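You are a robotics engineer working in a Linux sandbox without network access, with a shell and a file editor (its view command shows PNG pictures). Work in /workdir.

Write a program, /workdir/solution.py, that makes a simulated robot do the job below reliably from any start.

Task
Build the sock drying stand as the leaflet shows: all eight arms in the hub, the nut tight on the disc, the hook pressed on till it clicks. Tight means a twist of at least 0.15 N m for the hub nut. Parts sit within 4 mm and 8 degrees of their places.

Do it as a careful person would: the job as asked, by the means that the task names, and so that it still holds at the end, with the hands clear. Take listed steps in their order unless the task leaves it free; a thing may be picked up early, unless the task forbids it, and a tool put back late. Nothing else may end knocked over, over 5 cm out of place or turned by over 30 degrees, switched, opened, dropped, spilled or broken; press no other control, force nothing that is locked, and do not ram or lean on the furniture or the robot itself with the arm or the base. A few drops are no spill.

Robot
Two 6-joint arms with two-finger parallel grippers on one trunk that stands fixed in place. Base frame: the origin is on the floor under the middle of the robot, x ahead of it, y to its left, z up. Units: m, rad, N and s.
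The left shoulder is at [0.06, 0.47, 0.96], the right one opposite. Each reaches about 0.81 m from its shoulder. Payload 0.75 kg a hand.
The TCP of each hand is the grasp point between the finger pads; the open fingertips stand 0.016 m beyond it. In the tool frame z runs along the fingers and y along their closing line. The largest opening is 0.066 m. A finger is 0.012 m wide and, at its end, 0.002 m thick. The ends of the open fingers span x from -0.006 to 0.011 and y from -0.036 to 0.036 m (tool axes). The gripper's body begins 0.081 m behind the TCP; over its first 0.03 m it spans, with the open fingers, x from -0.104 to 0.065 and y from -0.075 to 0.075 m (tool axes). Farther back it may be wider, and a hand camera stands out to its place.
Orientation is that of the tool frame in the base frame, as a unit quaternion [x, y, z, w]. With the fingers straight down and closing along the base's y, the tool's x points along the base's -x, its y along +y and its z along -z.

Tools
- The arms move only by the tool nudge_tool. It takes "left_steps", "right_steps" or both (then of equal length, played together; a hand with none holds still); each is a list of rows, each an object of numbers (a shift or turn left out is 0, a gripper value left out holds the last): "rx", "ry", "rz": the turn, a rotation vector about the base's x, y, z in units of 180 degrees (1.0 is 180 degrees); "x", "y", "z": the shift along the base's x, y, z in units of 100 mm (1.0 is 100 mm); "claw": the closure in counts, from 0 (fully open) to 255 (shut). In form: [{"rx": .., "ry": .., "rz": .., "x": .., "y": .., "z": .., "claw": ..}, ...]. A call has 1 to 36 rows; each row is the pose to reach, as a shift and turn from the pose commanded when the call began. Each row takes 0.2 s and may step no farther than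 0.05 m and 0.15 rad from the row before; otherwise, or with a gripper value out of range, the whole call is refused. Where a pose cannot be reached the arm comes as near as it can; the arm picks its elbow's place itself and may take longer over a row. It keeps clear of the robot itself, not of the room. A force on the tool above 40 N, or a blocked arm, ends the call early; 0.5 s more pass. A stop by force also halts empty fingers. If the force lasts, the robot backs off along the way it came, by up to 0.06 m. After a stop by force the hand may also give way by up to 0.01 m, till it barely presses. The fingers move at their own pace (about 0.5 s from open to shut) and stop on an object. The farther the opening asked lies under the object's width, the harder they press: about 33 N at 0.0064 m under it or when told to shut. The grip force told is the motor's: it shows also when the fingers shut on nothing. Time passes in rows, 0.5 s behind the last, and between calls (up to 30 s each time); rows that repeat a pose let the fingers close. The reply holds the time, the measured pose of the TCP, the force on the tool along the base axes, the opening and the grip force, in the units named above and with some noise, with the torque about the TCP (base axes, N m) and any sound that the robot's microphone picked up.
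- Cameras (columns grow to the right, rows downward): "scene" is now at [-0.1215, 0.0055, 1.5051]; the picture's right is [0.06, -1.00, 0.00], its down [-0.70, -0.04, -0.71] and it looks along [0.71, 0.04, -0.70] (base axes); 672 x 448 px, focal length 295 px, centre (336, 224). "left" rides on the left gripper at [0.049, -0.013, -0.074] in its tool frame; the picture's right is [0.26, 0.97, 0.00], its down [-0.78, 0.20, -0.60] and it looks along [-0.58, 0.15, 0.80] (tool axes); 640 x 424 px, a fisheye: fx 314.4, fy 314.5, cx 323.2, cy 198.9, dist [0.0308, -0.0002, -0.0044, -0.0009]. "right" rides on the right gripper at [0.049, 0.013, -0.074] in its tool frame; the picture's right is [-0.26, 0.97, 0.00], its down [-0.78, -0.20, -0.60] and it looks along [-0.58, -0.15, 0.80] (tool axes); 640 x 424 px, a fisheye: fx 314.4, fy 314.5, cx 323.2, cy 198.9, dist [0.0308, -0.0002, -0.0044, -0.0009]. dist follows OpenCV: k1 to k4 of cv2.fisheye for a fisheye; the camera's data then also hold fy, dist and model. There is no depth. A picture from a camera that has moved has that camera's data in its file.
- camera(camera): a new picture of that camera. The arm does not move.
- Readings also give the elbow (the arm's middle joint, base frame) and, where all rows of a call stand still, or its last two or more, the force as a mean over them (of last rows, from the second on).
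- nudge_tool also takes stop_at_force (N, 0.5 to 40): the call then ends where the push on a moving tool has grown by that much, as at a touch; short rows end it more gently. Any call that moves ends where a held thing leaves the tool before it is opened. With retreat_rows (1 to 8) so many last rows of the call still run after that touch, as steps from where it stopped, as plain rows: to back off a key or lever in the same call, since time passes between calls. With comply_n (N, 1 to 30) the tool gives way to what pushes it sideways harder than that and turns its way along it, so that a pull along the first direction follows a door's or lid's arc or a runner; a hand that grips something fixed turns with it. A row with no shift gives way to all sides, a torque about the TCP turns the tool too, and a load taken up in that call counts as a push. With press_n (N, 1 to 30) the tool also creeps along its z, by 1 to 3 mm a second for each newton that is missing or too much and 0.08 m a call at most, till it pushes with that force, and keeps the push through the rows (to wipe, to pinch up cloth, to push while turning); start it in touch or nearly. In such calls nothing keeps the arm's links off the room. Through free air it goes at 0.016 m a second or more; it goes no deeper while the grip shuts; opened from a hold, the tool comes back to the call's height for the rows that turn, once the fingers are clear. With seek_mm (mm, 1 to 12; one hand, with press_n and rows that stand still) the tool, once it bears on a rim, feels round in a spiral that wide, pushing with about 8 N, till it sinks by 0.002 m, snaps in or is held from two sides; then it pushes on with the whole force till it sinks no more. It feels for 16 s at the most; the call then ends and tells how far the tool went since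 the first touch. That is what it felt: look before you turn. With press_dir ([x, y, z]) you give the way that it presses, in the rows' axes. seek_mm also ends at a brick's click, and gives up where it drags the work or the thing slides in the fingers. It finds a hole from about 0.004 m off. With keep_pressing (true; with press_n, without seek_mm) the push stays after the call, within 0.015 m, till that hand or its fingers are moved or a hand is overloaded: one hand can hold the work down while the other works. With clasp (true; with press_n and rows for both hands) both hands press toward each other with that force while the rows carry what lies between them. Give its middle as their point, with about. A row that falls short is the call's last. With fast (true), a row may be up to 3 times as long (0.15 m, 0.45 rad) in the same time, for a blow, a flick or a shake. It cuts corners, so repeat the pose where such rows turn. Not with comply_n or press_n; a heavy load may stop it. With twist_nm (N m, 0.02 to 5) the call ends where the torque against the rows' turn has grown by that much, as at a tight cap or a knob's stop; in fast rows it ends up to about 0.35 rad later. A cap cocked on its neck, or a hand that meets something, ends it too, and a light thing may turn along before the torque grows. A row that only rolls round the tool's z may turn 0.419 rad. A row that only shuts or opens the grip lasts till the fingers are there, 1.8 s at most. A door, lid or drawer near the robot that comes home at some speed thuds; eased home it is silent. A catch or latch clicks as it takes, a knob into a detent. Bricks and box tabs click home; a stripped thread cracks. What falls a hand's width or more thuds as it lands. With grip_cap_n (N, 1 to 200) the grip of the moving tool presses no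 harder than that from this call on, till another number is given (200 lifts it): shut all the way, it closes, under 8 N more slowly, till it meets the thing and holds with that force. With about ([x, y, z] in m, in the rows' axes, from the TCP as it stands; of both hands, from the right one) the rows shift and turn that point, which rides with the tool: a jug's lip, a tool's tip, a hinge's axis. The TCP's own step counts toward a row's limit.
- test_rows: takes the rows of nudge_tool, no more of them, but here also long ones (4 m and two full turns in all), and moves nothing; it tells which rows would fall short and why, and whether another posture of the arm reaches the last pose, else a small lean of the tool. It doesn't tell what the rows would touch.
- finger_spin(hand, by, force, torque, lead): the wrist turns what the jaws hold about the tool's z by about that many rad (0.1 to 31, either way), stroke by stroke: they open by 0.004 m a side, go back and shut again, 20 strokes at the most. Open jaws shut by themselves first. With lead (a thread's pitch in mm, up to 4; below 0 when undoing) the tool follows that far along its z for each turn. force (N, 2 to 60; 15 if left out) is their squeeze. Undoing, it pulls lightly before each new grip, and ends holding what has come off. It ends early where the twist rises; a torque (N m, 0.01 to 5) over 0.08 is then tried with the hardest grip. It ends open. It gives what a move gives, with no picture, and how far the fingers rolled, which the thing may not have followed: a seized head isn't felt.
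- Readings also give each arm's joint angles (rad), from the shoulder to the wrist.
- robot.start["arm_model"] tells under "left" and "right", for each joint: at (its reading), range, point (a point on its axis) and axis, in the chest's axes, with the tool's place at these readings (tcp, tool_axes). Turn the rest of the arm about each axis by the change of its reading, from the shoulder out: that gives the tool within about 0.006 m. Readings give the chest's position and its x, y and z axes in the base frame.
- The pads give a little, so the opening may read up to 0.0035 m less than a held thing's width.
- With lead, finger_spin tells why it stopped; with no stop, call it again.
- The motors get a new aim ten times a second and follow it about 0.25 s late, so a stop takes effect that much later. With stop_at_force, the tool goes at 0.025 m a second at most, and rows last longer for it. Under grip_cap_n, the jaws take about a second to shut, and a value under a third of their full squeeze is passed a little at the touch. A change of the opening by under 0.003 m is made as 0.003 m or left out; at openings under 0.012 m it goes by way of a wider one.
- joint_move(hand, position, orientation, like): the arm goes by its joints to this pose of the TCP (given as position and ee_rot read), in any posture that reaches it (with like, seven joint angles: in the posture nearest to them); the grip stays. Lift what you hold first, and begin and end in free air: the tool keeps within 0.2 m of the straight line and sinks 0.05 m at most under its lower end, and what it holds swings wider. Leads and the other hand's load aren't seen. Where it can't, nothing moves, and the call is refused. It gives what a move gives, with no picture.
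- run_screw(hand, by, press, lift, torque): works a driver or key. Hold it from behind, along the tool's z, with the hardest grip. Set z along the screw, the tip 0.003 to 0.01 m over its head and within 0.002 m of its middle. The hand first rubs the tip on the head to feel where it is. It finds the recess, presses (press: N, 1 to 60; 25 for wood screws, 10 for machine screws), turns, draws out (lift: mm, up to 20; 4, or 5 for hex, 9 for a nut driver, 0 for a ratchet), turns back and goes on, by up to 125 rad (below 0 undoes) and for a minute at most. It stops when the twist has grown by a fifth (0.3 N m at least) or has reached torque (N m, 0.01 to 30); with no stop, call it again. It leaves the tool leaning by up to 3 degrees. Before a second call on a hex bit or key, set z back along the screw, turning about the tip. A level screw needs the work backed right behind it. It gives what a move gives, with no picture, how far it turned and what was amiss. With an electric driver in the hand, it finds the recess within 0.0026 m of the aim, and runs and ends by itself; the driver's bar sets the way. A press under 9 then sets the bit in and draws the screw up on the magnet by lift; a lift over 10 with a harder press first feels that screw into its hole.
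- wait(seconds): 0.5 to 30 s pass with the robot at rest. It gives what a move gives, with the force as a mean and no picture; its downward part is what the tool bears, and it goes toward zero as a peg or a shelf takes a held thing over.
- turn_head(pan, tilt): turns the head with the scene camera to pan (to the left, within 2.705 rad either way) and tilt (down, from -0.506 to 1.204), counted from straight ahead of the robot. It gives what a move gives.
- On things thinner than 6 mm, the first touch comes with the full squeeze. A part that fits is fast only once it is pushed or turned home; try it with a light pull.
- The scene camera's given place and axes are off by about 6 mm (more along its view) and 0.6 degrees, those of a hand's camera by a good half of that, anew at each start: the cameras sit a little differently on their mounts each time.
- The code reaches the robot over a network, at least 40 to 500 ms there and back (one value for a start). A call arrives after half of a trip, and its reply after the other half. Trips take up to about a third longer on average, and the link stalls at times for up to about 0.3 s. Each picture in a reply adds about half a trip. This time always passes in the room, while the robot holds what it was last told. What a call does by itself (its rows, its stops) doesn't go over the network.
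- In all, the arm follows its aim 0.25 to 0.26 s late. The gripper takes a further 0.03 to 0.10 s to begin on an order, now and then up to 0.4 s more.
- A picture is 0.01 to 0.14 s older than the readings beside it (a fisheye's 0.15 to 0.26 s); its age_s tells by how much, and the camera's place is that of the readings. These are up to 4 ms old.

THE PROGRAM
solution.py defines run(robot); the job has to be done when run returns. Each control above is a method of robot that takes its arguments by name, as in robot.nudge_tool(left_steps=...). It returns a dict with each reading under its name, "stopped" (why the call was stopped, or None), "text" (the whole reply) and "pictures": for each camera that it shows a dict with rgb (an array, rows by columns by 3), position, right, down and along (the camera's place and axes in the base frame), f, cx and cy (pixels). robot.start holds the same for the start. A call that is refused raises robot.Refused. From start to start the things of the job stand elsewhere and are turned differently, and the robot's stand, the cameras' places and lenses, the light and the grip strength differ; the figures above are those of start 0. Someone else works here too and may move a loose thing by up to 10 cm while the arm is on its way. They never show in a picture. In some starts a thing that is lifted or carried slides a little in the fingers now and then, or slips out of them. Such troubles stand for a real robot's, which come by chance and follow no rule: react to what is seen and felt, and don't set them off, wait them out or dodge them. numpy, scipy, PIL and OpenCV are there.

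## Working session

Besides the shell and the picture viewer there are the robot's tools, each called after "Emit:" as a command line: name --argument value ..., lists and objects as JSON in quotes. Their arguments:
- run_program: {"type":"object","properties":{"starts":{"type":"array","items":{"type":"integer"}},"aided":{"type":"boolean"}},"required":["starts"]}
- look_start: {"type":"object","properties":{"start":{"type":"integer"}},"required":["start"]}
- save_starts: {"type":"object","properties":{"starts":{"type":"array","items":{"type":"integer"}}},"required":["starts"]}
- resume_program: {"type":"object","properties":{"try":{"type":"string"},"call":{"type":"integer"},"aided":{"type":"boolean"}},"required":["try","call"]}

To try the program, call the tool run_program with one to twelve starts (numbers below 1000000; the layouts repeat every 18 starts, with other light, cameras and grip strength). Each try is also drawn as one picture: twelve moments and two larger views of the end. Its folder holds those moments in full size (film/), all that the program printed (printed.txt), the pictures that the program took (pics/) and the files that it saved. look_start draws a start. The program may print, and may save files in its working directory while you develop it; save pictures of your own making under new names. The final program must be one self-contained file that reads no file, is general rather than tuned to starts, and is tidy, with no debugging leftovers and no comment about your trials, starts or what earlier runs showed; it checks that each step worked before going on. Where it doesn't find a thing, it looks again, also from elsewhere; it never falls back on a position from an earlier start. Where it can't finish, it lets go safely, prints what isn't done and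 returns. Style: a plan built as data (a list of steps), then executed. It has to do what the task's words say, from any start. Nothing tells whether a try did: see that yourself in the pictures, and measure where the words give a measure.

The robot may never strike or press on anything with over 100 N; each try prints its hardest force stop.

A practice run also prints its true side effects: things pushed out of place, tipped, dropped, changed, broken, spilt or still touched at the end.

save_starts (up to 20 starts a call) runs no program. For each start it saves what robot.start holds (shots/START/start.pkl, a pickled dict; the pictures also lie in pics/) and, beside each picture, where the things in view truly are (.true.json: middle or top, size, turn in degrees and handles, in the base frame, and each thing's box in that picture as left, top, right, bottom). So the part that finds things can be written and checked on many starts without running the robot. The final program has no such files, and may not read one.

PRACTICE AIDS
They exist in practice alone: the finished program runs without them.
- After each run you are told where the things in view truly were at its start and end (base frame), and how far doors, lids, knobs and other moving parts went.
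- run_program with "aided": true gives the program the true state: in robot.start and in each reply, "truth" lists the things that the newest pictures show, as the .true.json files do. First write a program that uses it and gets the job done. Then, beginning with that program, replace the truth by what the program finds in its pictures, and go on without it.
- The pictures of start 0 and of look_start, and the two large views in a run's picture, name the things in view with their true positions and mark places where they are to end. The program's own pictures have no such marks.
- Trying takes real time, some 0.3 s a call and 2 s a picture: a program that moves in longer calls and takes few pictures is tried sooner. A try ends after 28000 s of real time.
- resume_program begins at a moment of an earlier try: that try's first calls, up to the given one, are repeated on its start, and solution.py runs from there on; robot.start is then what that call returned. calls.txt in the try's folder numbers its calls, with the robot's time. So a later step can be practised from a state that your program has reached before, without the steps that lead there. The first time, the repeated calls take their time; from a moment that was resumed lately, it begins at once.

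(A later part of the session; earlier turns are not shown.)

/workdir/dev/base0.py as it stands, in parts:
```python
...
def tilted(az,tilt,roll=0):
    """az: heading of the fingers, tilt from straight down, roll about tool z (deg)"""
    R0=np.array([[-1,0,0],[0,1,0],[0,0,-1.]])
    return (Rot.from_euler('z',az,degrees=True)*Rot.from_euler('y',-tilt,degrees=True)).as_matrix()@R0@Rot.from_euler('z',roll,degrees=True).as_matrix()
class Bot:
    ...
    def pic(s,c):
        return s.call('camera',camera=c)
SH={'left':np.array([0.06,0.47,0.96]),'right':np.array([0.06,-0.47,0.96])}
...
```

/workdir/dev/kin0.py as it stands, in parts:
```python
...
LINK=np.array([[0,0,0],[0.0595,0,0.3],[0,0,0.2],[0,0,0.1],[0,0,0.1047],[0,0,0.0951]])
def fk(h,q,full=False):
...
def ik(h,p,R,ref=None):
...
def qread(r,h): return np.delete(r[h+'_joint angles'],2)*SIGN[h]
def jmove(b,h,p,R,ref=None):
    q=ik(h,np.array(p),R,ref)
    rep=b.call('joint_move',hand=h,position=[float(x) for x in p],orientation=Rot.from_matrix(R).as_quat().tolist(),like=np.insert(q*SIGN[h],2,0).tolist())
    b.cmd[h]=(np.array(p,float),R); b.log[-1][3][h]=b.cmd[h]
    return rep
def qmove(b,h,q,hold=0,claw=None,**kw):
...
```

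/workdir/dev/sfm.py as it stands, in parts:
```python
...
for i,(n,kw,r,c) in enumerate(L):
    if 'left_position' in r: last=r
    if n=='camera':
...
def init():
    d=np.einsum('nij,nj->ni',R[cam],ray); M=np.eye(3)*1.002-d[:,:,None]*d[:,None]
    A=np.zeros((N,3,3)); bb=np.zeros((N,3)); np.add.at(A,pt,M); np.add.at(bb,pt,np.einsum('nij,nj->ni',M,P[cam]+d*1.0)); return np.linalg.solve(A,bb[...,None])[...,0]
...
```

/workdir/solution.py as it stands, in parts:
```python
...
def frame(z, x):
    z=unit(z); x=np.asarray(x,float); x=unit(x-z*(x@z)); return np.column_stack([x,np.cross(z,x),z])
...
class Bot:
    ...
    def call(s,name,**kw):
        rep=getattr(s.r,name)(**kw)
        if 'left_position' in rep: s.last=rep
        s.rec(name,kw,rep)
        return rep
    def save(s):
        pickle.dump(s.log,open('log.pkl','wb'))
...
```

```bash
cd /workdir && cat > dev/fitkin.py <<'EOF'
import sys
for f in ('base0','kin0','cam0'): exec(open(f'dev/{f}.py').read())
from scipy.optimize import least_squares
V=pickle.load(open(f'runs/{sys.argv[1]}/sfm.pkl','rb'))
skip=int(sys.argv[2])
V=[v for v in V if v['n']>100 and (v['i']>skip or v['h']=='scene')]
f=lambda v,k='%5.1f':' '.join(k%x for x in v)
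M={}
for h in ('left','right'):
    o=[];r=[]
    for v in V:
        if v['h']==h:
            p,R=fk(h,v['q']); o.append((v['p']-p)@R); r.append(R.T@v['R'])
    M[h]=(np.mean(o,0),Rot.from_matrix(r).mean().as_matrix()); print(h,M[h][0],np.std(o,0),Rot.from_matrix(M[h][1]).as_quat())
    for v in V:
        if v['h']==h:
            R=v['R']@M[h][1].T; v['q']=ik(h,v['p']-R@M[h][0],R)
def grav(h,q):
    p=SH[h].copy(); R=np.eye(3); P=[];A=[];C=[]
    for j in range(6):
        z=j in (0,3,5); P.append(p); A.append(R[:,2 if z else 1]); R=R@(rz if z else ry)(q[j]); C.append(p+R@LINK[j]*(0.6 if j<5 else 0)); p=p+R@LINK[j]
    m=[0,0.8,0.3,0.4,0.1,0.75]
    return np.array([sum(A[j]@np.cross(C[k]-P[j],[0,0,-9.81*m[k]]) for k in range(j,6)) for j in range(6)])
for v in V:
    if v['h']!='scene': v['g']=grav(v['h'],v['q'])
def fit(sig):
    names=list(sig); S=np.concatenate([sig[n] for n in names]); k=len(S); ix=np.cumsum([0]+[len(sig[n]) for n in names])
    def res(x,raw=False):
        G=Rot.from_rotvec(x[:3]).as_matrix(); out=[]
        for v in V:
            P=(1+x[6])*G@(v['P']-[0.3,0,1])+[0.3,0,1]+x[3:6]; Rt=G@v['Rt']; h=v['h']
            if h=='scene':
                p=v['p']+v['R']@x[7:10]; R=v['R']@Rot.from_rotvec(x[10:13]).as_matrix(); w=0.3
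            else:
                y=x[13:13+k] if h=='left' else x[13+k:]; y=y*S; d={n:y[ix[i]:ix[i+1]] for i,n in enumerate(names)}; w=1
                q=v['q']+d['off']+d.get('flex',0)*v['g']+d.get('gain',0)*(v['q']-[0,0.3,1.4,0,1.4,0])+d.get('lash',0)*np.tanh(v['g']/0.05)
                p,R=fk(h,q)
                if 'base' in d:
                    B=Rot.from_rotvec(d['base'][3:]).as_matrix(); p=SH[h]+B@(p-SH[h])+d['base'][:3]; R=B@R
                p=p+R@(M[h][0]+d['cam'][:3]); R=R@Rot.from_rotvec(d['cam'][3:]).as_matrix()@M[h][1]
            out.append(np.r_[(P-p)/0.001,Rot.from_matrix(Rt@R.T).as_rotvec()/0.002]*w)
        if raw: return np.array(out)
        return np.r_[np.ravel(out),x[7:10]/0.008,x[10:13]/0.01,x[13:]]
    r=least_squares(res,np.zeros(13+2*k),loss='soft_l1'); e=res(r.x,True)
    print('--',names,'cost %.0f'%r.cost,'rms mm',f(e[:,:3].std(0),'%.2f'),'mrad',f(e[:,3:].std(0)*2,'%.2f'),'scale %.4f'%r.x[6],'scene',f(r.x[7:13]*1e3))
    for h,y in (('left',r.x[13:13+k]),('right',r.x[13+k:])):
        print('  ',h[0],' | '.join(n+' '+f((y*S)[ix[i]:ix[i+1]]*1e3,'%.0f') for i,n in enumerate(names)))
    return r.x
base=dict(off=[0.04]*6,cam=[0.003]*3+[0.006]*3)
fit(base)
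x=fit({**base,'flex':[0.01,0.01,0.01,0.04,0.04,0.04]})
if len(sys.argv)>3:
  fit({**base,'gain':[0.02]*6})
  fit({**base,'flex':[0.01,0.01,0.01,0.04,0.04,0.04],'lash':[0.01]*6})
  fit({**base,'flex':[0.01,0.01,0.01,0.04,0.04,0.04],'base':[0.003]*3+[0.01]*3})
  fit({**base,'cam':[0.01]*3+[0.05]*3,'flex':[0.01,0.01,0.01,0.04,0.04,0.04],'gain':[0.02]*6,'base':[0.003]*3+[0.01]*3})
EOF
time python3 dev/fitkin.py 005_start17 116 all
```

```text
left [ 0.048  -0.013  -0.0744] [0.0003 0.0003 0.0007] [-0.2501 -0.1915  0.5788  0.7522]
right [ 0.0484  0.0122 -0.0746] [0.0002 0.0002 0.0003] [-0.1926 -0.2499  0.7523  0.5784]
-- ['off', 'cam'] cost 95 rms mm 0.72 0.60 0.69 mrad 1.37 1.38 1.41 scale -0.0016 scene   7.7   6.0  11.5   6.2  -6.9  -8.4
   l off 31 -11 3 -60 42 13 | cam -1 1 -3 8 -2 0
   r off -2 -8 4 39 -25 -40 | cam -4 -0 4 3 3 -1
-- ['off', 'cam', 'flex'] cost 92 rms mm 0.72 0.61 0.70 mrad 1.36 1.33 1.37 scale -0.0015 scene   7.7   6.1  11.1   6.6  -7.0  -8.3
   l off 31 -13 3 -60 42 13 | cam -1 1 -3 8 -2 0 | flex -0 0 0 -3 -2 -0
   r off -2 -8 9 39 -25 -40 | cam -4 -0 4 3 3 -1 | flex 0 0 -1 -2 0 0
-- ['off', 'cam', 'gain'] cost 83 rms mm 0.59 0.54 0.67 mrad 1.35 1.43 1.16 scale -0.0039 scene   7.6   5.7  12.2   6.4  -7.1  -8.6
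   l off 30 -12 3 -60 43 12 | cam -1 1 -3 8 -2 0 | gain -1 -2 -3 1 -1 -2
   r off 0 -9 4 39 -26 -39 | cam -4 0 4 4 4 -1 | gain -2 -5 -5 2 -1 -2
-- ['off', 'cam', 'flex', 'lash'] cost 91 rms mm 0.72 0.59 0.70 mrad 1.34 1.32 1.32 scale -0.0015 scene   7.6   6.0  11.2   6.5  -6.9  -8.3
   l off 31 -11 1 -60 42 14 | cam -1 1 -3 8 -2 0 | flex 0 0 0 -9 -5 0 | lash -0 -1 0 2 1 -0
   r off -2 -8 9 39 -26 -40 | cam -4 -0 4 3 3 -1 | flex -0 0 -1 -1 -1 0 | lash 0 -0 1 -0 0 0
-- ['off', 'cam', 'flex', 'base'] cost 61 rms mm 0.44 0.45 0.62 mrad 1.11 1.01 1.22 scale 0.0018 scene   4.4   3.7  10.4   1.6  -3.8  -7.3
   l off 25 -2 1 -59 40 11 | cam -1 0 -2 6 -0 0 | flex -0 0 0 3 -0 -0 | base 1 5 1 -8 -1 1
   r off -3 -3 8 40 -26 -37 | cam -5 1 3 4 4 -1 | flex 0 -0 -2 -2 -0 -0 | base -1 -2 0 -0 4 -0
-- ['off', 'cam', 'flex', 'gain', 'base'] cost 53 rms mm 0.43 0.45 0.54 mrad 0.98 0.95 1.07 scale 0.0013 scene   4.5   3.6  10.2   1.9  -3.6  -7.1
   l off 24 -13 2 -59 41 5 | cam -1 1 -2 6 -0 7 | flex -0 2 -1 3 0 -0 | gain -1 -8 1 -0 1 -1 | base 1 5 0 -8 -0 1
   r off -3 -1 6 40 -25 -14 | cam -4 0 3 4 4 -24 | flex 0 -1 -1 8 -2 -0 | gain 0 1 -2 7 -2 -1 | base -1 -2 0 0 4 -0
real	1m18.748s
user	1m28.192s
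sys	0m0.157s
```

```bash
mkdir -p /workdir/src && cd /workdir
cat > src/10_geometry.py <<'EOF'
"""Builds the sock drying stand: pole, hub, eight arms, disc, nut and hook.

The arms first calibrate themselves from their own pictures. Parts are found by matching the edges of
their models to the pictures, each fit is steered by eye, and each step is checked before the next.
"""
import itertools

import cv2
import numpy as np
from scipy import sparse
from scipy.sparse.csgraph import connected_components
from scipy.spatial import ConvexHull
from scipy.spatial.transform import Rotation

MM = 0.001
DEG = np.pi / 180
UP = np.array([0.0, 0.0, 1.0])


class Failure(Exception):
    """Something did not work out; the step may be tried again."""


# ---------------------------------------------------------------- poses (4 x 4 matrices)

def unit(v):
    v = np.asarray(v, float)
    return v / (np.linalg.norm(v, axis=-1, keepdims=True) + 1e-12)


def pose(position=(0, 0, 0), axes=np.eye(3)):
    T = np.eye(4)
    T[:3, :3], T[:3, 3] = axes, position
    return T


def shift(x=0.0, y=0.0, z=0.0):
    return pose((x, y, z))


def turn(axis, angle):
    i, j = {"x": (1, 2), "y": (2, 0), "z": (0, 1)}[axis]
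    T = np.eye(4)
    T[i, i] = T[j, j] = np.cos(angle)
    T[j, i] = np.sin(angle)
    T[i, j] = -T[j, i]
    return T


def inverse(T):
    return pose(-T[:3, 3] @ T[:3, :3], T[:3, :3].T)


def apply(T, points):
    return np.asarray(points) @ T[:3, :3].T + T[:3, 3]


def nudged(T, step):
    """The pose shifted by step[:3] and turned about its own origin by step[3:], both in the outer axes."""
    return pose(T[:3, 3] + step[:3], Rotation.from_rotvec(step[3:]).as_matrix() @ T[:3, :3])


def between(A, B):
    """The step for which nudged(A, step) is B."""
    return np.r_[B[:3, 3] - A[:3, 3], Rotation.from_matrix(B[:3, :3] @ A[:3, :3].T).as_rotvec()]


def heading(v):
    return np.arctan2(v[1], v[0])


def wrapped(angle, period=2 * np.pi):
    return (angle + period / 2) % period - period / 2


def angle_between(a, b):
    return np.arccos(np.clip(unit(a) @ unit(b), -1, 1))


def cross_matrices(v):
    return np.cross(np.eye(3), v[..., None, :])


# ---------------------------------------------------------------- kinematics

UPPER_ARM = (0.0595, 0.0, 0.3)
FOREARM = 0.3
HAND = 0.1998
CHAIN = (("z", (0, 0, 0)), ("y", UPPER_ARM), ("y", (0, 0, 0)), ("z", (0, 0, FOREARM)), ("y", (0, 0, 0)),
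         ("z", (0, 0, HAND)))


def forward(shoulder, q):
    """The tool's pose, and a point and the direction of each joint's axis."""
    T, points, axes = pose(shoulder), [], []
    for (axis, link), angle in zip(CHAIN, q):
        points.append(T[:3, 3])
        axes.append(T[:3, "xyz".index(axis)])
        T = T @ turn(axis, angle) @ pose(link)
    return T, np.array(points), np.array(axes)


def backward(shoulder, T):
    """Joint angles for a tool pose, with the elbow up and the wrist bent forward; None if too far."""
    wrist = T[:3, 3] - HAND * T[:3, 2] - shoulder
    upper, crank = np.linalg.norm(UPPER_ARM), np.arctan2(UPPER_ARM[0], UPPER_ARM[2])
    cosine = (wrist @ wrist - upper ** 2 - FOREARM ** 2) / (2 * upper * FOREARM)
    if abs(cosine) > 1:
        return None
    bend = np.arccos(cosine)
    waist = heading(wrist)
    lift = (np.arctan2(np.hypot(*wrist[:2]), wrist[2]) - crank
            - np.arctan2(FOREARM * np.sin(bend), upper + FOREARM * cosine))
    M = (turn("z", waist) @ turn("y", lift + bend + crank)).T @ T
    return np.array([waist, lift, bend + crank, heading(M[:2, 2]), np.arccos(np.clip(M[2, 2], -1, 1)),
                     np.arctan2(M[2, 1], -M[2, 0])])


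def jacobian(shoulder, q, point):
    """How a point that rides with the tool shifts and turns for each joint."""
    _, points, axes = forward(shoulder, q)
    return np.vstack([np.cross(axes, point - points).T, axes.T])


EOF
cat > src/20_pictures.py <<'EOF'
# ---------------------------------------------------------------- pictures

class View:
    """A picture with its lens, the camera's pose as read, and its pose as calibrated."""

    def __init__(self, camera, picture):
        self.camera = camera
        self.rgb = np.ascontiguousarray(picture["rgb"], np.uint8)
        self.focal = np.array([picture["f"], picture.get("fy", picture["f"])])
        self.centre = np.array([picture["cx"], picture["cy"]]) - 0.5
        self.fisheye = None if picture.get("dist") is None else np.r_[np.array(picture["dist"])[::-1], 1]
        axes = np.column_stack([picture["right"], picture["down"], picture["along"]])
        self.read = pose(picture["position"], Rotation.from_matrix(axes).as_matrix())
        self.pose = self.read
        self.joints = None
        self.screens = []

    def rays(self, pixels):
        """Unit directions, in the camera's axes, through these pixels."""
        xy = (np.asarray(pixels, float) - self.centre) / self.focal
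        if self.fisheye is None:
            return unit(np.concatenate([xy, np.ones_like(xy[..., :1])], -1))
        radius = np.linalg.norm(xy, axis=-1, keepdims=True) + 1e-12
        angle = radius
        for _ in range(8):
            angle = radius / np.polyval(self.fisheye, angle ** 2)
        return np.concatenate([xy * np.sin(angle) / radius, np.cos(angle)], -1)

    def project(self, points):
        """The pixels of points in the base frame."""
        local = (points - self.pose[:3, 3]) @ self.pose[:3, :3]
        if self.fisheye is None:
            scale = 1 / np.maximum(local[..., 2], 1e-3)
        else:
            radius = np.hypot(local[..., 0], local[..., 1]) + 1e-12
            angle = np.minimum(np.arctan2(radius, local[..., 2]), 1.5)
            scale = angle * np.polyval(self.fisheye, angle ** 2) / radius
        return self.centre + self.focal * local[..., :2] * scale[..., None]

    def shows(self, pixels, margin=5):
        rows, columns = self.rgb.shape[:2]
        inside = np.all((pixels >= margin) & (pixels < [columns - margin, rows - margin]), -1)
        if self.fisheye is not None:
            inside &= np.linalg.norm(pixels - self.centre, axis=-1) < 1.04 * self.focal[0] - margin
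        return inside


EOF
cat > src/30_calibration.py <<'EOF'
# ---------------------------------------------------------------- self-calibration

def feature_tracks(views):
    """Features that several views share, as arrays of view number, feature number and ray."""
    sift = cv2.SIFT_create(1200, contrastThreshold=0.015, enable_precise_upscale=True)
    rays, looks = [], []
    for view in views:
        keys, found = sift.detectAndCompute(cv2.cvtColor(view.rgb, cv2.COLOR_RGB2GRAY), None)
        pixels = np.array([key.pt for key in keys]).reshape(-1, 2)
        found = np.zeros((0, 128), np.float32) if found is None else found
        ray = view.rays(pixels)
        keep = view.shows(pixels) & ~hidden(apply(view.pose, 2 * ray), view.pose[:3, 3], view.screens, 5 * MM)
        rays.append(ray[keep])
        looks.append(np.sqrt(found[keep] / found[keep].sum(1, keepdims=True)))
    first = np.cumsum([0] + [len(ray) for ray in rays])
    links = [np.zeros((0, 2), int)]
    for a, b in itertools.combinations(range(len(views)), 2):
        if min(len(rays[a]), len(rays[b])) < 12:
            continue
        likeness = looks[a] @ looks[b].T
        own = np.arange(len(likeness))
        partner, best = likeness.argmax(1), likeness.max(1)
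        mutual = likeness.argmax(0)[partner] == own
        likeness[own, partner] = 0
        own = own[mutual & (1 - best < 0.55 * (1 - likeness.max(1)))]
        if len(own) < 12:
            continue
        x, y = rays[a][own], rays[b][partner[own]]
        _, agree = cv2.findEssentialMat(x[:, :2] / x[:, 2:], y[:, :2] / y[:, 2:], np.eye(3), cv2.RANSAC,
                                        0.99, 0.003, 200)
        if agree is not None and agree.sum() >= 10:
            own = own[agree[:, 0] > 0]
            links.append(np.c_[first[a] + own, first[b] + partner[own]])
    links = np.vstack(links)
    graph = sparse.coo_matrix((np.ones(len(links)), links.T), shape=(first[-1], first[-1]))
    track = connected_components(graph, directed=False)[1]
    seen_in = np.repeat(np.arange(len(views)), np.diff(first))
    distinct = np.bincount(np.unique(np.c_[track, seen_in], axis=0)[:, 0])
    keep = (distinct[track] >= 2) & (distinct[track] >= 0.9 * np.bincount(track)[track])
    return seen_in[keep], np.unique(track[keep], return_inverse=True)[1], np.vstack(rays)[keep]


def block_rows(blocks, columns, count):
    """A sparse matrix with one block in each block row."""
    return sparse.bsr_matrix((blocks, columns, np.arange(len(blocks) + 1)),
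                             shape=(len(blocks) * blocks.shape[1], count * blocks.shape[2])).tocsr()


def bundle_adjust(tracks, camera_poses, spread):
    """Finds the unknowns of camera_poses(unknowns), expected within spread, for which the tracks' rays meet.

    Each camera may also stray a little by itself, as the encoders are coarse. Returns the unknowns and, for
    each view, how many of its rays agree with them."""
    seen_in, track, rays = tracks
    size, views, features = len(spread), len(camera_poses(0 * spread)), track.max(initial=0) + 1
    stiffness = np.r_[spread, np.tile([0.35 * MM] * 3 + [0.0009] * 3, views)] ** -2.0
    x = np.zeros(len(stiffness))
    for step, tolerance in enumerate([0.05] * 5 + [0.015] * 5 + [0.005] * 5 + [0.0015] * 12):
        nominal = camera_poses(x[:size])
        poses = np.array([nudged(T, stray) for T, stray in zip(nominal, x[size:].reshape(-1, 6))])
        eye, seen = poses[seen_in, :3, 3], np.einsum("nij,nj->ni", poses[seen_in, :3, :3], rays)
        if step in (0, 5, 10):
            across = (1 + tolerance ** 2) * np.eye(3) - seen[:, :, None] * seen[:, None]
            total, pull = np.zeros((features, 3, 3)), np.zeros((features, 3, 1))
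            np.add.at(total, track, across)
            np.add.at(pull, track, across @ (eye + seen)[..., None])
            points = np.linalg.solve(total + 1e-12 * np.eye(3), pull)[..., 0]
        distance = np.linalg.norm(points[track] - eye, axis=1)
        expected = (points[track] - eye) / distance[:, None]
        miss = np.linalg.norm(expected - seen, axis=1)
        weight = ((distance > 0.08) / np.hypot(tolerance, miss))[:, None, None]
        by_point = weight * (np.eye(3) - expected[:, :, None] * expected[:, None]) / distance[:, None, None]
        A = block_rows(np.concatenate([-by_point, weight * cross_matrices(seen)], 2), seen_in, views)
        B = block_rows(by_point, track, features)
        residual = (weight[:, 0] * (expected - seen)).ravel()
        own = np.zeros((features, 3, 3))
        np.add.at(own, track, by_point.transpose(0, 2, 1) @ by_point)
        loose = block_rows(np.linalg.inv(own + 4 * np.eye(3)), np.arange(features), features)
        coupling, point_pull = A.T @ B, B.T @ residual
        if step % 5 == 0:
            by_unknown = [np.concatenate([between(*pair) for pair in zip(nominal, camera_poses(x[:size] + d))])
                          for d in 1e-5 * np.eye(size)]
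            G = np.c_[1e5 * np.array(by_unknown).T, np.eye(6 * views)]
        normal = G.T @ (A.T @ A - coupling @ loose @ coupling.T).toarray() @ G + np.diag(stiffness)
        change = -np.linalg.solve(normal, G.T @ (A.T @ residual - coupling @ (loose @ point_pull)) + stiffness * x)
        x += change
        points -= (loose @ (point_pull + coupling.T @ (G @ change))).reshape(-1, 3)
    return x[:size], np.bincount(seen_in, miss < 0.003, views)


EOF
python3 - <<'EOF'
from PIL import Image
import pickle,numpy as np,cv2
V=pickle.load(open('/workdir/runs/005_start17/sfm.pkl','rb'))
G=np.mean([v['pic']['rgb'] for v in V if v['h']=='right' and v['i']>116],0)
G=(255*np.clip(G/170,0,1)**0.7).astype(np.uint8)
G=cv2.resize(G,None,fx=2,fy=2,interpolation=cv2.INTER_CUBIC)
Image.fromarray(G).save('/tmp/m.png')
EOF
```

```text
(no output)
```

```bash
cd /workdir && cat > dev/e4.py <<'EOF'
OFF={'left':np.array([31,-11,3,-60,42,13])*1e-3,'right':np.array([-2,-8,4,39,-25,-40])*1e-3}
BAND=np.array([5,10,14,4,4,7])*1e-3
def tgo(b,h,p,R,n=2,**kw):
    q=ik(h,np.array(p,float),R)-OFF[h]; print(len(b.log),'q',q)
    c=q+np.sign(q-qread(b.last,h))*BAND*0.7-[0,0.018,0,0,0,0]
    r=qmove(b,h,c,hold=1,**kw)
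    for k in range(n):
        c=c+(q-qread(b.last,h)); r=qmove(b,h,c)
    print('   err',((q-qread(b.last,h))*1e3).round(),r[h+'_gripper_width'],r[h+'_ft_force'])
def line(b,h,p0,p1,R,n=4):
    for k in range(1,n+1): tgo(b,h,np.array(p0)+(np.array(p1)-p0)*k/n,R,n=2 if k==n else 0)
def claw(b,h,c):
    r=b.call('nudge_tool',**{h+'_steps':[{'claw':c}]*2}); print('claw',c,r[h+'_gripper_width'],r[h+'_grip_force'])
def run(robot):
    b=Bot(robot)
    try:
        jmove(b,'left',[0.3,0.5,1.05],tilted(0,0))
        jmove(b,'right',[0.35,-0.1,0.95],tilted(30,0))
        tgo(b,'right',[0.40,-0.55,0.80],tilted(0,-30),n=0)
        for c in (0,64,128,192,255,0):
            claw(b,'right',c); b.pic('right')
        tgo(b,'right',[0.35,-0.55,1.0],tilted(0,0),n=0)
        tgo(b,'right',[0.30,-0.05,0.97],tilted(75,25),n=0)
        u=np.array([np.cos(np.radians(86)),np.sin(np.radians(86)),0]); c=np.array([0.282,0.406,0.823]); R=tilted(-94,0)
        g=c+0.03*u+[0,0,0.003]
        tgo(b,'left',c+[0,0,0.06],tilted(0,0),n=0); b.pic('left')
        tgo(b,'left',g+[0,0.04,0.06],R,n=0); b.pic('left')
        claw(b,'left',140)
        tgo(b,'left',g+[0,0,0.03],R); b.pic('left')
        tgo(b,'left',g,R); b.pic('left'); claw(b,'left',255); b.pic('left')
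        line(b,'left',g,g+[0,0,0.12],R); b.pic('left')
        for az,z in ((-10,0.93),(-10,0.99),(-50,0.99),(60,0.99),(100,0.98),(-170,0.95)):
            tgo(b,'left',[0.31,0.075,z],tilted(az,0),n=0); b.pic('right'); b.pic('left')
        tgo(b,'left',[0.33,0.2,0.92],tilted(-10,0),n=0); b.pic('right'); b.pic('scene')
        tgo(b,'left',[0.33,0.2,0.92],tilted(80,0),n=0); b.pic('right'); b.pic('scene')
        tgo(b,'left',[0.33,0.2,0.92],tilted(-100,0),n=0); b.pic('right')
        tgo(b,'right',[0.35,-0.55,1.0],tilted(0,0),n=0)
        tgo(b,'left',g+[0,0,0.12],R); line(b,'left',g+[0,0,0.12],g,R,8); claw(b,'left',140); line(b,'left',g,g+[0,0,0.1],R); claw(b,'left',0); b.pic('left')
        g=np.array([0.448,0.078,0.80]); R=tilted(-45,0)
        tgo(b,'left',g+[0,0,0.1],R); line(b,'left',g+[0,0,0.1],g,R); claw(b,'left',255); b.pic('left')
        line(b,'left',g,g+[0,0,0.03],R,2); print(b.call('wait',seconds=1)['left_ft_force']); b.pic('left')
        g2=g+[-0.08,0.08,0]; R=tilted(0,0)
        tgo(b,'left',g2+[0,0,0.03],R); tgo(b,'left',g2+[0,0,0.01],R); print(b.call('wait',seconds=1)['left_ft_force']); tgo(b,'left',g2,R)
        q=ik('left',*b.cmd['left'])
        for k in range(6):
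            q[1]+=0.008; q[2]+=0.006; qmove(b,'left',q,hold=2)
        tgo(b,'left',g2,R); claw(b,'left',0); line(b,'left',g2,g2+[0,0,0.1],R); b.pic('scene')
    finally:
        b.save()
        print('.'*2000)
EOF
cat dev/base0.py dev/kin0.py dev/e4.py > solution.py
```

```text
(no output)
```

Emit:
run_program --starts '[17]' --aided true

```text
start 17: the program ran to its end; ended at 178 s after 132 calls; force stops 2, the hardest at 43 N; side effects: none; picture: runs/006_start17/film.png
truly, at the start (base frame, m): sock stand foot middle [0.448, 0.078, 0.777], turned -37.0 degrees; square pole middle [0.506, -0.307, 0.83], turned -86.0 degrees; sock stand hub middle [0.448, -0.194, 0.803], turned -51.0 degrees; peg arm middle [0.282, 0.406, 0.791], turned -94.0 degrees; peg arm middle [0.318, 0.403, 0.791], turned -94.0 degrees; peg arm middle [0.354, 0.401, 0.791], turned -94.0 degrees; peg arm middle [0.389, 0.398, 0.791], turned -94.0 degrees; peg arm middle [0.425, 0.395, 0.791], turned -94.0 degrees; peg arm middle [0.461, 0.393, 0.791], turned -94.0 degrees; peg arm middle [0.497, 0.39, 0.791], turned -94.0 degrees; peg arm middle [0.533, 0.388, 0.791], turned -94.0 degrees; locking disc middle [0.293, -0.324, 0.76], turned 159.0 degrees; hub nut middle [0.249, -0.19, 0.761], turned -161.0 degrees; sock stand hook middle [0.398, -0.282, 0.761], turned 127.0 degrees; arm board middle [0.407, 0.392, 0.778], turned -94.0 degrees; hub board middle [0.413, -0.269, 0.761], turned -86.0 degrees
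truly, at the end (base frame, m): sock stand foot middle [0.439, 0.089, 0.777], turned -35.0 degrees; square pole middle [0.506, -0.307, 0.83], turned -86.0 degrees; sock stand hub middle [0.448, -0.194, 0.803], turned -51.0 degrees; peg arm middle [0.286, 0.405, 0.791], turned -94.0 degrees; peg arm middle [0.322, 0.402, 0.791], turned -95.0 degrees; peg arm middle [0.358, 0.399, 0.791], turned -95.0 degrees; peg arm middle [0.394, 0.397, 0.791], turned -95.0 degrees; peg arm middle [0.43, 0.394, 0.791], turned -95.0 degrees; peg arm middle [0.466, 0.391, 0.791], turned -95.0 degrees; peg arm middle [0.502, 0.388, 0.791], turned -95.0 degrees; peg arm middle [0.538, 0.386, 0.791], turned -95.0 degrees; locking disc middle [0.293, -0.324, 0.76], turned 159.0 degrees; hub nut middle [0.249, -0.19, 0.761], turned -161.0 degrees; sock stand hook middle [0.398, -0.282, 0.761], turned 127.0 degrees; arm board middle [0.412, 0.391, 0.778], turned -94.0 degrees; hub board middle [0.413, -0.269, 0.761], turned -86.0 degrees
]
   err [ -15. -163.  150.  109.  -43. -271.] 0.0659 [1.0, -2.5, -4.2]
128 q [-0.8228  0.4127  1.6443  0.06    1.0506 -0.8048]
128 ['stops so far: 2, the hardest at 43 N']
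   err [ -15. -159.  133.  100.  -35. -255.] 0.0659 [-1.5, -0.6, -4.2]
129 q [-0.8228  0.3774  1.6092  0.06    1.121  -0.8048]
129 ['stops so far: 2, the hardest at 43 N']
130 ['stops so far: 2, the hardest at 43 N']
131 ['stops so far: 2, the hardest at 43 N']
   err [ -3.  14. -18. -10.   6.   3.] 0.0659 [-2.8, 4.7, -2.0]
................................................................................................................................................................................................................................................................................................................................................................................................................................................................................................................................................................................................................................................................................................................................................................................................................................................................................................................................................................................................................................................................................................................................................................................................................................................................................................................................................................................................................................................................................................................................................................................................................................................................................................................................................................................................................................................................................................................................................................................................................................................................................
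```

```bash
cd /workdir && cat > /tmp/a.py <<'EOF'
for f in ('base0','kin0','cam0'): exec(open(f'dev/{f}.py').read())
L=pickle.load(open('runs/006_start17/log.pkl','rb'))
ims=[]
for i,(n,kw,r,c) in enumerate(L):
    if n=='camera': ims.append((i,kw['camera'],r['pictures'][kw['camera']]['rgb'])); continue
    ex=[l for l in r['text'].split('\n') if not l.startswith(('left_','right_','chest','head','clock','stops so')) and 'allow' not in l]
    if ex or r['stopped'] or 22<i<45: print(i,r['left_position'],c['left'][0],r['left_ft_force'],r['left_gripper_width'],r['stopped'],str(ex)[:200])
print([(i,h) for i,h,_ in ims])
ims=ims[6:]
M=np.zeros((318*4,480*4,3),np.uint8)
for k,(i,h,im) in enumerate(ims[:16]):
    im=cv2.resize(im[::-1,::-1],(480,318),interpolation=cv2.INTER_AREA); cv2.putText(im,f'{i}{h[0]}',(5,20),0,0.7,(255,255,0),2); M[318*(k//4):318*(k//4+1),480*(k%4):480*(k%4+1)]=im
cv2.imwrite('/tmp/m.png',M[...,::-1])
EOF
python3 /tmp/a.py
```

```text
23 [0.2897, 0.4363, 0.855] [0.2906 0.4355 0.8549] [1.6, 1.5, 4.1] 0.0301 None []
24 [0.2886, 0.4365, 0.8517] [0.2938 0.4347 0.8542] [-3.8, 1.9, 0.6] 0.0301 None []
25 [0.2912, 0.4356, 0.8533] [0.2983 0.4337 0.8569] [-4.4, 1.4, -2.1] 0.0301 None []
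27 [0.2895, 0.4345, 0.8257] [0.2904 0.4358 0.825 ] [1.4, -1.0, 2.6] 0.0301 None []
28 [0.2883, 0.4349, 0.8227] [0.2933 0.4357 0.8238] [-3.4, 0.1, 1.1] 0.0301 None []
29 [0.29, 0.4357, 0.8225] [0.2975 0.4351 0.8259] [-5.3, -0.2, -0.3] 0.0301 None []
31 [0.2895, 0.4364, 0.8228] [0.2975 0.4351 0.8259] [-4.0, 1.0, 0.7] 0.0067 None []
33 [0.2899, 0.4364, 0.8555] [0.2986 0.4332 0.8626] [-1.0, 0.9, -5.6] 0.0067 None []
34 [0.2916, 0.4375, 0.8855] [0.2982 0.4352 0.893 ] [-0.8, 0.2, -4.1] 0.0067 None []
35 [0.2903, 0.4381, 0.9154] [0.2973 0.4354 0.9232] [-1.0, 0.0, -4.8] 0.0067 None []
36 [0.2909, 0.4394, 0.9469] [0.297  0.4388 0.9535] [-0.9, 0.4, -5.0] 0.0067 None []
37 [0.2943, 0.4388, 0.9467] [0.3005 0.4373 0.9511] [-6.4, 0.7, -2.7] 0.0067 None []
38 [0.295, 0.4374, 0.9445] [0.3007 0.4363 0.9496] [-4.7, 1.6, -2.2] 0.0067 None []
40 [0.3115, 0.0678, 0.927] [0.3123 0.0628 0.9343] [-4.6, 8.1, -1.5] 0.0067 None []
43 [0.3103, 0.0682, 0.9826] [0.3112 0.0636 1.0011] [-1.0, -0.1, -4.7] 0.0067 None []
103 [0.4438, 0.0752, 0.7925] [0.4618 0.0548 0.9005] [-0.1, 1.4, -10.2] 0.0397 stopped in row 1 (left hand): the force on the tool passed its limit at 40 N (the readings are from after the stop); the commanded pose is now the measured one ['stopped in row 1 (left hand): the force on the tool passed its limit at 40 N (the readings are from after the stop); the commanded pose is now the measured one']
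106 [0.3851, 0.1186, 0.7758] [0.3694 0.1476 0.8349] [1.4, -1.7, 3.1] 0.0 stopped in row 8 (left hand): the held thing left the tool; the commanded pose is now the measured one ['stopped in row 8 (left hand): the held thing left the tool; the commanded pose is now the measured one']
109 [0.3898, 0.117, 0.7761] [0.3752 0.1454 0.8136] [5.7, -5.0, 1.1] 0.0 stopped in row 6 (left hand): the force on the tool passed its limit at 43 N (the readings are from after the stop); the commanded pose is now the measured one ['stopped in row 6 (left hand): the force on the tool passed its limit at 43 N (the readings are from after the stop); the commanded pose is now the measured one']
[(5, 'right'), (7, 'right'), (9, 'right'), (11, 'right'), (13, 'right'), (15, 'right'), (19, 'left'), (21, 'left'), (26, 'left'), (30, 'left'), (32, 'left'), (39, 'left'), (41, 'right'), (42, 'left'), (44, 'right'), (45, 'left'), (47, 'right'), (48, 'left'), (50, 'right'), (51, 'left'), (53, 'right'), (54, 'left'), (56, 'right'), (57, 'left'), (59, 'right'), (60, 'scene'), (62, 'right'), (63, 'scene'), (65, 'right'), (88, 'left'), (99, 'left'), (105, 'left'), (132, 'scene')]
```

View /tmp/m.png

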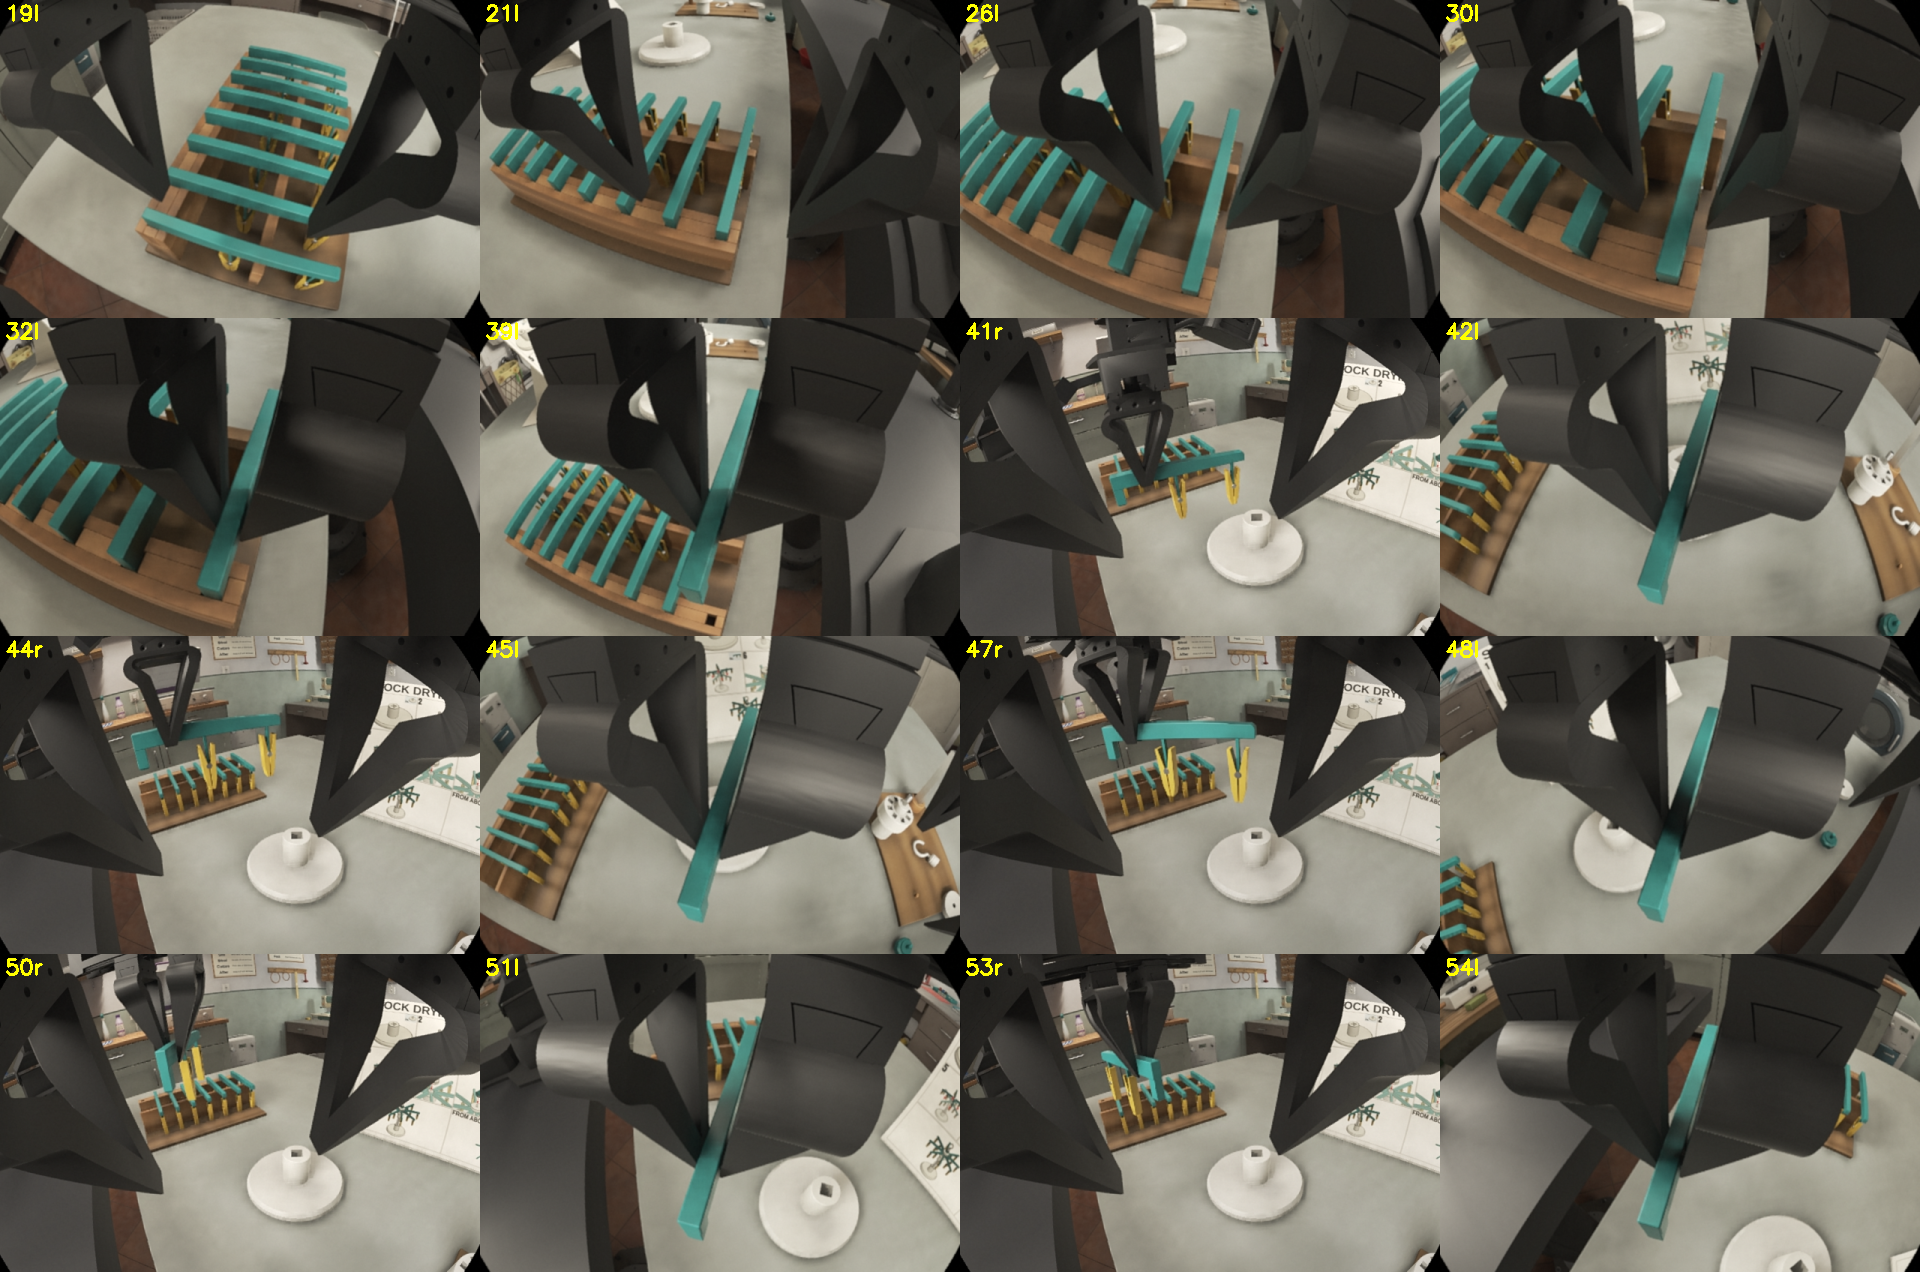

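```bash
cd /workdir && cat > /tmp/a.py <<'EOF'
for f in ('base0','kin0','cam0'): exec(open(f'dev/{f}.py').read())
L=pickle.load(open('runs/006_start17/log.pkl','rb'))
f=lambda v,k='%5.1f':' '.join(k%x for x in v)
h='left'
for i,(n,kw,r,c) in enumerate(L):
    if n!='camera' and (73<i<85 or 94<i<108):
        q=qread(r,h); qc=ik(h,*c[h],q); p,R,J=fk(h,q,True)
        print(i,r['left_position'],c['left'][0],r['left_ft_force'],r['left_gripper_width'],'e',f((qc-q)*1e3,'%.0f'),'tau',f(J[:3,:3].T@r[h+'_ft_force'],'%.1f'),f(J[3:,3:].T@r[h+'_wrist_torque'],'%.2f'))
im=lambda i:list(L[i][2]['pictures'].values())[0]['rgb'][::-1,::-1]
M=np.vstack([np.hstack([im(99),im(105)]),np.hstack([cv2.resize(im(47)[70:240,165:421],(640,424),interpolation=cv2.INTER_CUBIC),cv2.resize(im(56)[100:270,140:396],(640,424),interpolation=cv2.INTER_CUBIC)])])
cv2.imwrite('/tmp/m.png',M[...,::-1])
EOF
python3 /tmp/a.py
```

```text
74 [0.2922, 0.4371, 0.869] [0.2906 0.4352 0.8698] [1.0, 0.5, 3.1] 0.0067 e -5 -6 3 -6 3 -1 tau 0.1 -0.8 -1.1 0.01 0.05 0.05
75 [0.2904, 0.4353, 0.8542] [0.2904 0.4347 0.8548] [1.5, 0.8, 2.6] 0.0067 e -2 -4 -0 1 2 -3 tau 0.2 -0.7 -1.1 0.01 0.01 -0.03
76 [0.2901, 0.436, 0.8389] [0.2906 0.4365 0.84  ] [0.7, 0.2, 3.8] 0.0067 e 4 -5 0 -2 -0 -6 tau 0.1 -1.0 -1.1 0.05 0.03 0.04
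77 [0.2906, 0.4359, 0.8254] [0.2903 0.4352 0.825 ] [0.7, 0.6, 2.1] 0.0067 e 2 -1 5 -11 -8 6 tau 0.2 -0.6 -0.7 -0.00 0.07 0.00
78 [0.29, 0.4356, 0.8232] [0.2918 0.4335 0.8237] [-1.0, 1.0, 2.2] 0.0067 e -2 -2 -2 -12 -6 8 tau 0.2 -0.4 0.1 0.04 0.09 -0.03
79 [0.2898, 0.4347, 0.823] [0.2942 0.432  0.8251] [-3.0, 2.2, -0.1] 0.0067 e -6 -2 -8 -4 -4 -3 tau 0.4 0.5 1.5 0.08 -0.11 -0.01
80 [0.2903, 0.4343, 0.8231] [0.2942 0.432  0.8251] [1.5, 0.5, -0.1] 0.0298 e -2 -2 -8 -8 -2 4 tau 0.2 -0.2 -0.6 0.07 0.10 0.08
81 [0.2918, 0.4357, 0.8503] [0.2991 0.4354 0.8575] [-1.3, -0.7, -4.2] 0.0298 e 2 -18 -13 4 -0 -10 tau -0.2 1.1 1.4 -0.02 -0.09 -0.00
82 [0.2907, 0.4367, 0.8746] [0.2984 0.4348 0.8829] [-1.2, -0.6, -3.7] 0.0298 e -3 -13 -22 2 8 -6 tau -0.2 1.0 1.3 0.02 -0.05 0.07
83 [0.2901, 0.438, 0.9013] [0.2979 0.4366 0.9081] [-0.1, 1.0, -5.2] 0.0298 e 5 -9 -18 -6 -5 9 tau 0.2 1.2 1.4 -0.01 -0.10 0.05
84 [0.2893, 0.4376, 0.9262] [0.2973 0.4373 0.9333] [-0.2, -0.7, -4.7] 0.0298 e 5 -6 -20 -1 -5 5 tau -0.2 1.1 1.3 0.01 -0.09 -0.06
95 [0.4466, 0.0688, 0.7959] [0.4503 0.0703 0.7986] [1.1, -2.0, 3.4] 0.0658 e 6 -8 6 5 -10 6 tau -0.3 -2.3 -1.6 -0.00 0.08 -0.07
96 [0.4478, 0.0697, 0.7918] [0.4529 0.07   0.7977] [-3.1, 2.6, 2.5] 0.0658 e 6 -12 3 -0 -10 7 tau -0.2 -0.7 0.5 -0.10 0.11 -0.11
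97 [0.4482, 0.0695, 0.7919] [0.4537 0.0682 0.8013] [-6.4, 5.4, 1.3] 0.0658 e 7 -17 -1 -5 -10 8 tau -0.5 0.7 2.2 -0.08 -0.08 -0.08
98 [0.4484, 0.0694, 0.7918] [0.4537 0.0682 0.8013] [-6.7, 5.8, 1.0] 0.0395 e 7 -17 -1 -6 -10 8 tau -0.4 0.9 2.4 0.13 -0.07 -0.11
100 [0.4436, 0.0736, 0.7944] [0.4542 0.0649 0.8271] [-7.9, 7.6, -12.8] 0.0395 e 4 -53 -11 -4 -12 3 tau -0.2 8.9 6.9 0.15 -0.01 0.05
101 [0.4419, 0.0764, 0.7942] [0.454  0.0652 0.8422] [2.6, -2.4, -18.3] 0.0395 e 2 -73 -25 -2 4 -6 tau 0.1 9.4 4.0 0.17 -0.17 0.12
102 [0.4445, 0.0736, 0.8004] [0.4595 0.0584 0.8743] [9.0, -10.3, -26.7] 0.0395 e 0 -122 -18 -1 -8 -7 tau -0.4 12.5 3.4 0.06 -0.18 0.06
103 [0.4438, 0.0752, 0.7925] [0.4618 0.0548 0.9005] [-0.1, 1.4, -10.2] 0.0397 e -1 -182 -13 -2 -14 -8 tau 0.5 5.8 3.1 0.16 -0.30 -0.01
104 [0.4438, 0.0754, 0.7923] [0.4618 0.0548 0.9005] [1.3, -2.8, -8.3] 0.0395 e -1 -184 -13 -2 -14 -8 tau -0.6 4.1 1.4 0.11 -0.09 0.05
106 [0.3851, 0.1186, 0.7758] [0.3694 0.1476 0.8349] [1.4, -1.7, 3.1] 0.0 e -21 -229 190 118 -18 -285 tau -0.1 -1.9 -1.6 -0.08 -0.05 -0.09
107 [0.3698, 0.1543, 0.814] [0.3513 0.1844 0.8766] [7.1, -5.8, -2.6] 0.0 e -32 -230 139 131 57 -308 tau 0.4 -0.2 -2.8 0.01 0.08 0.04
```

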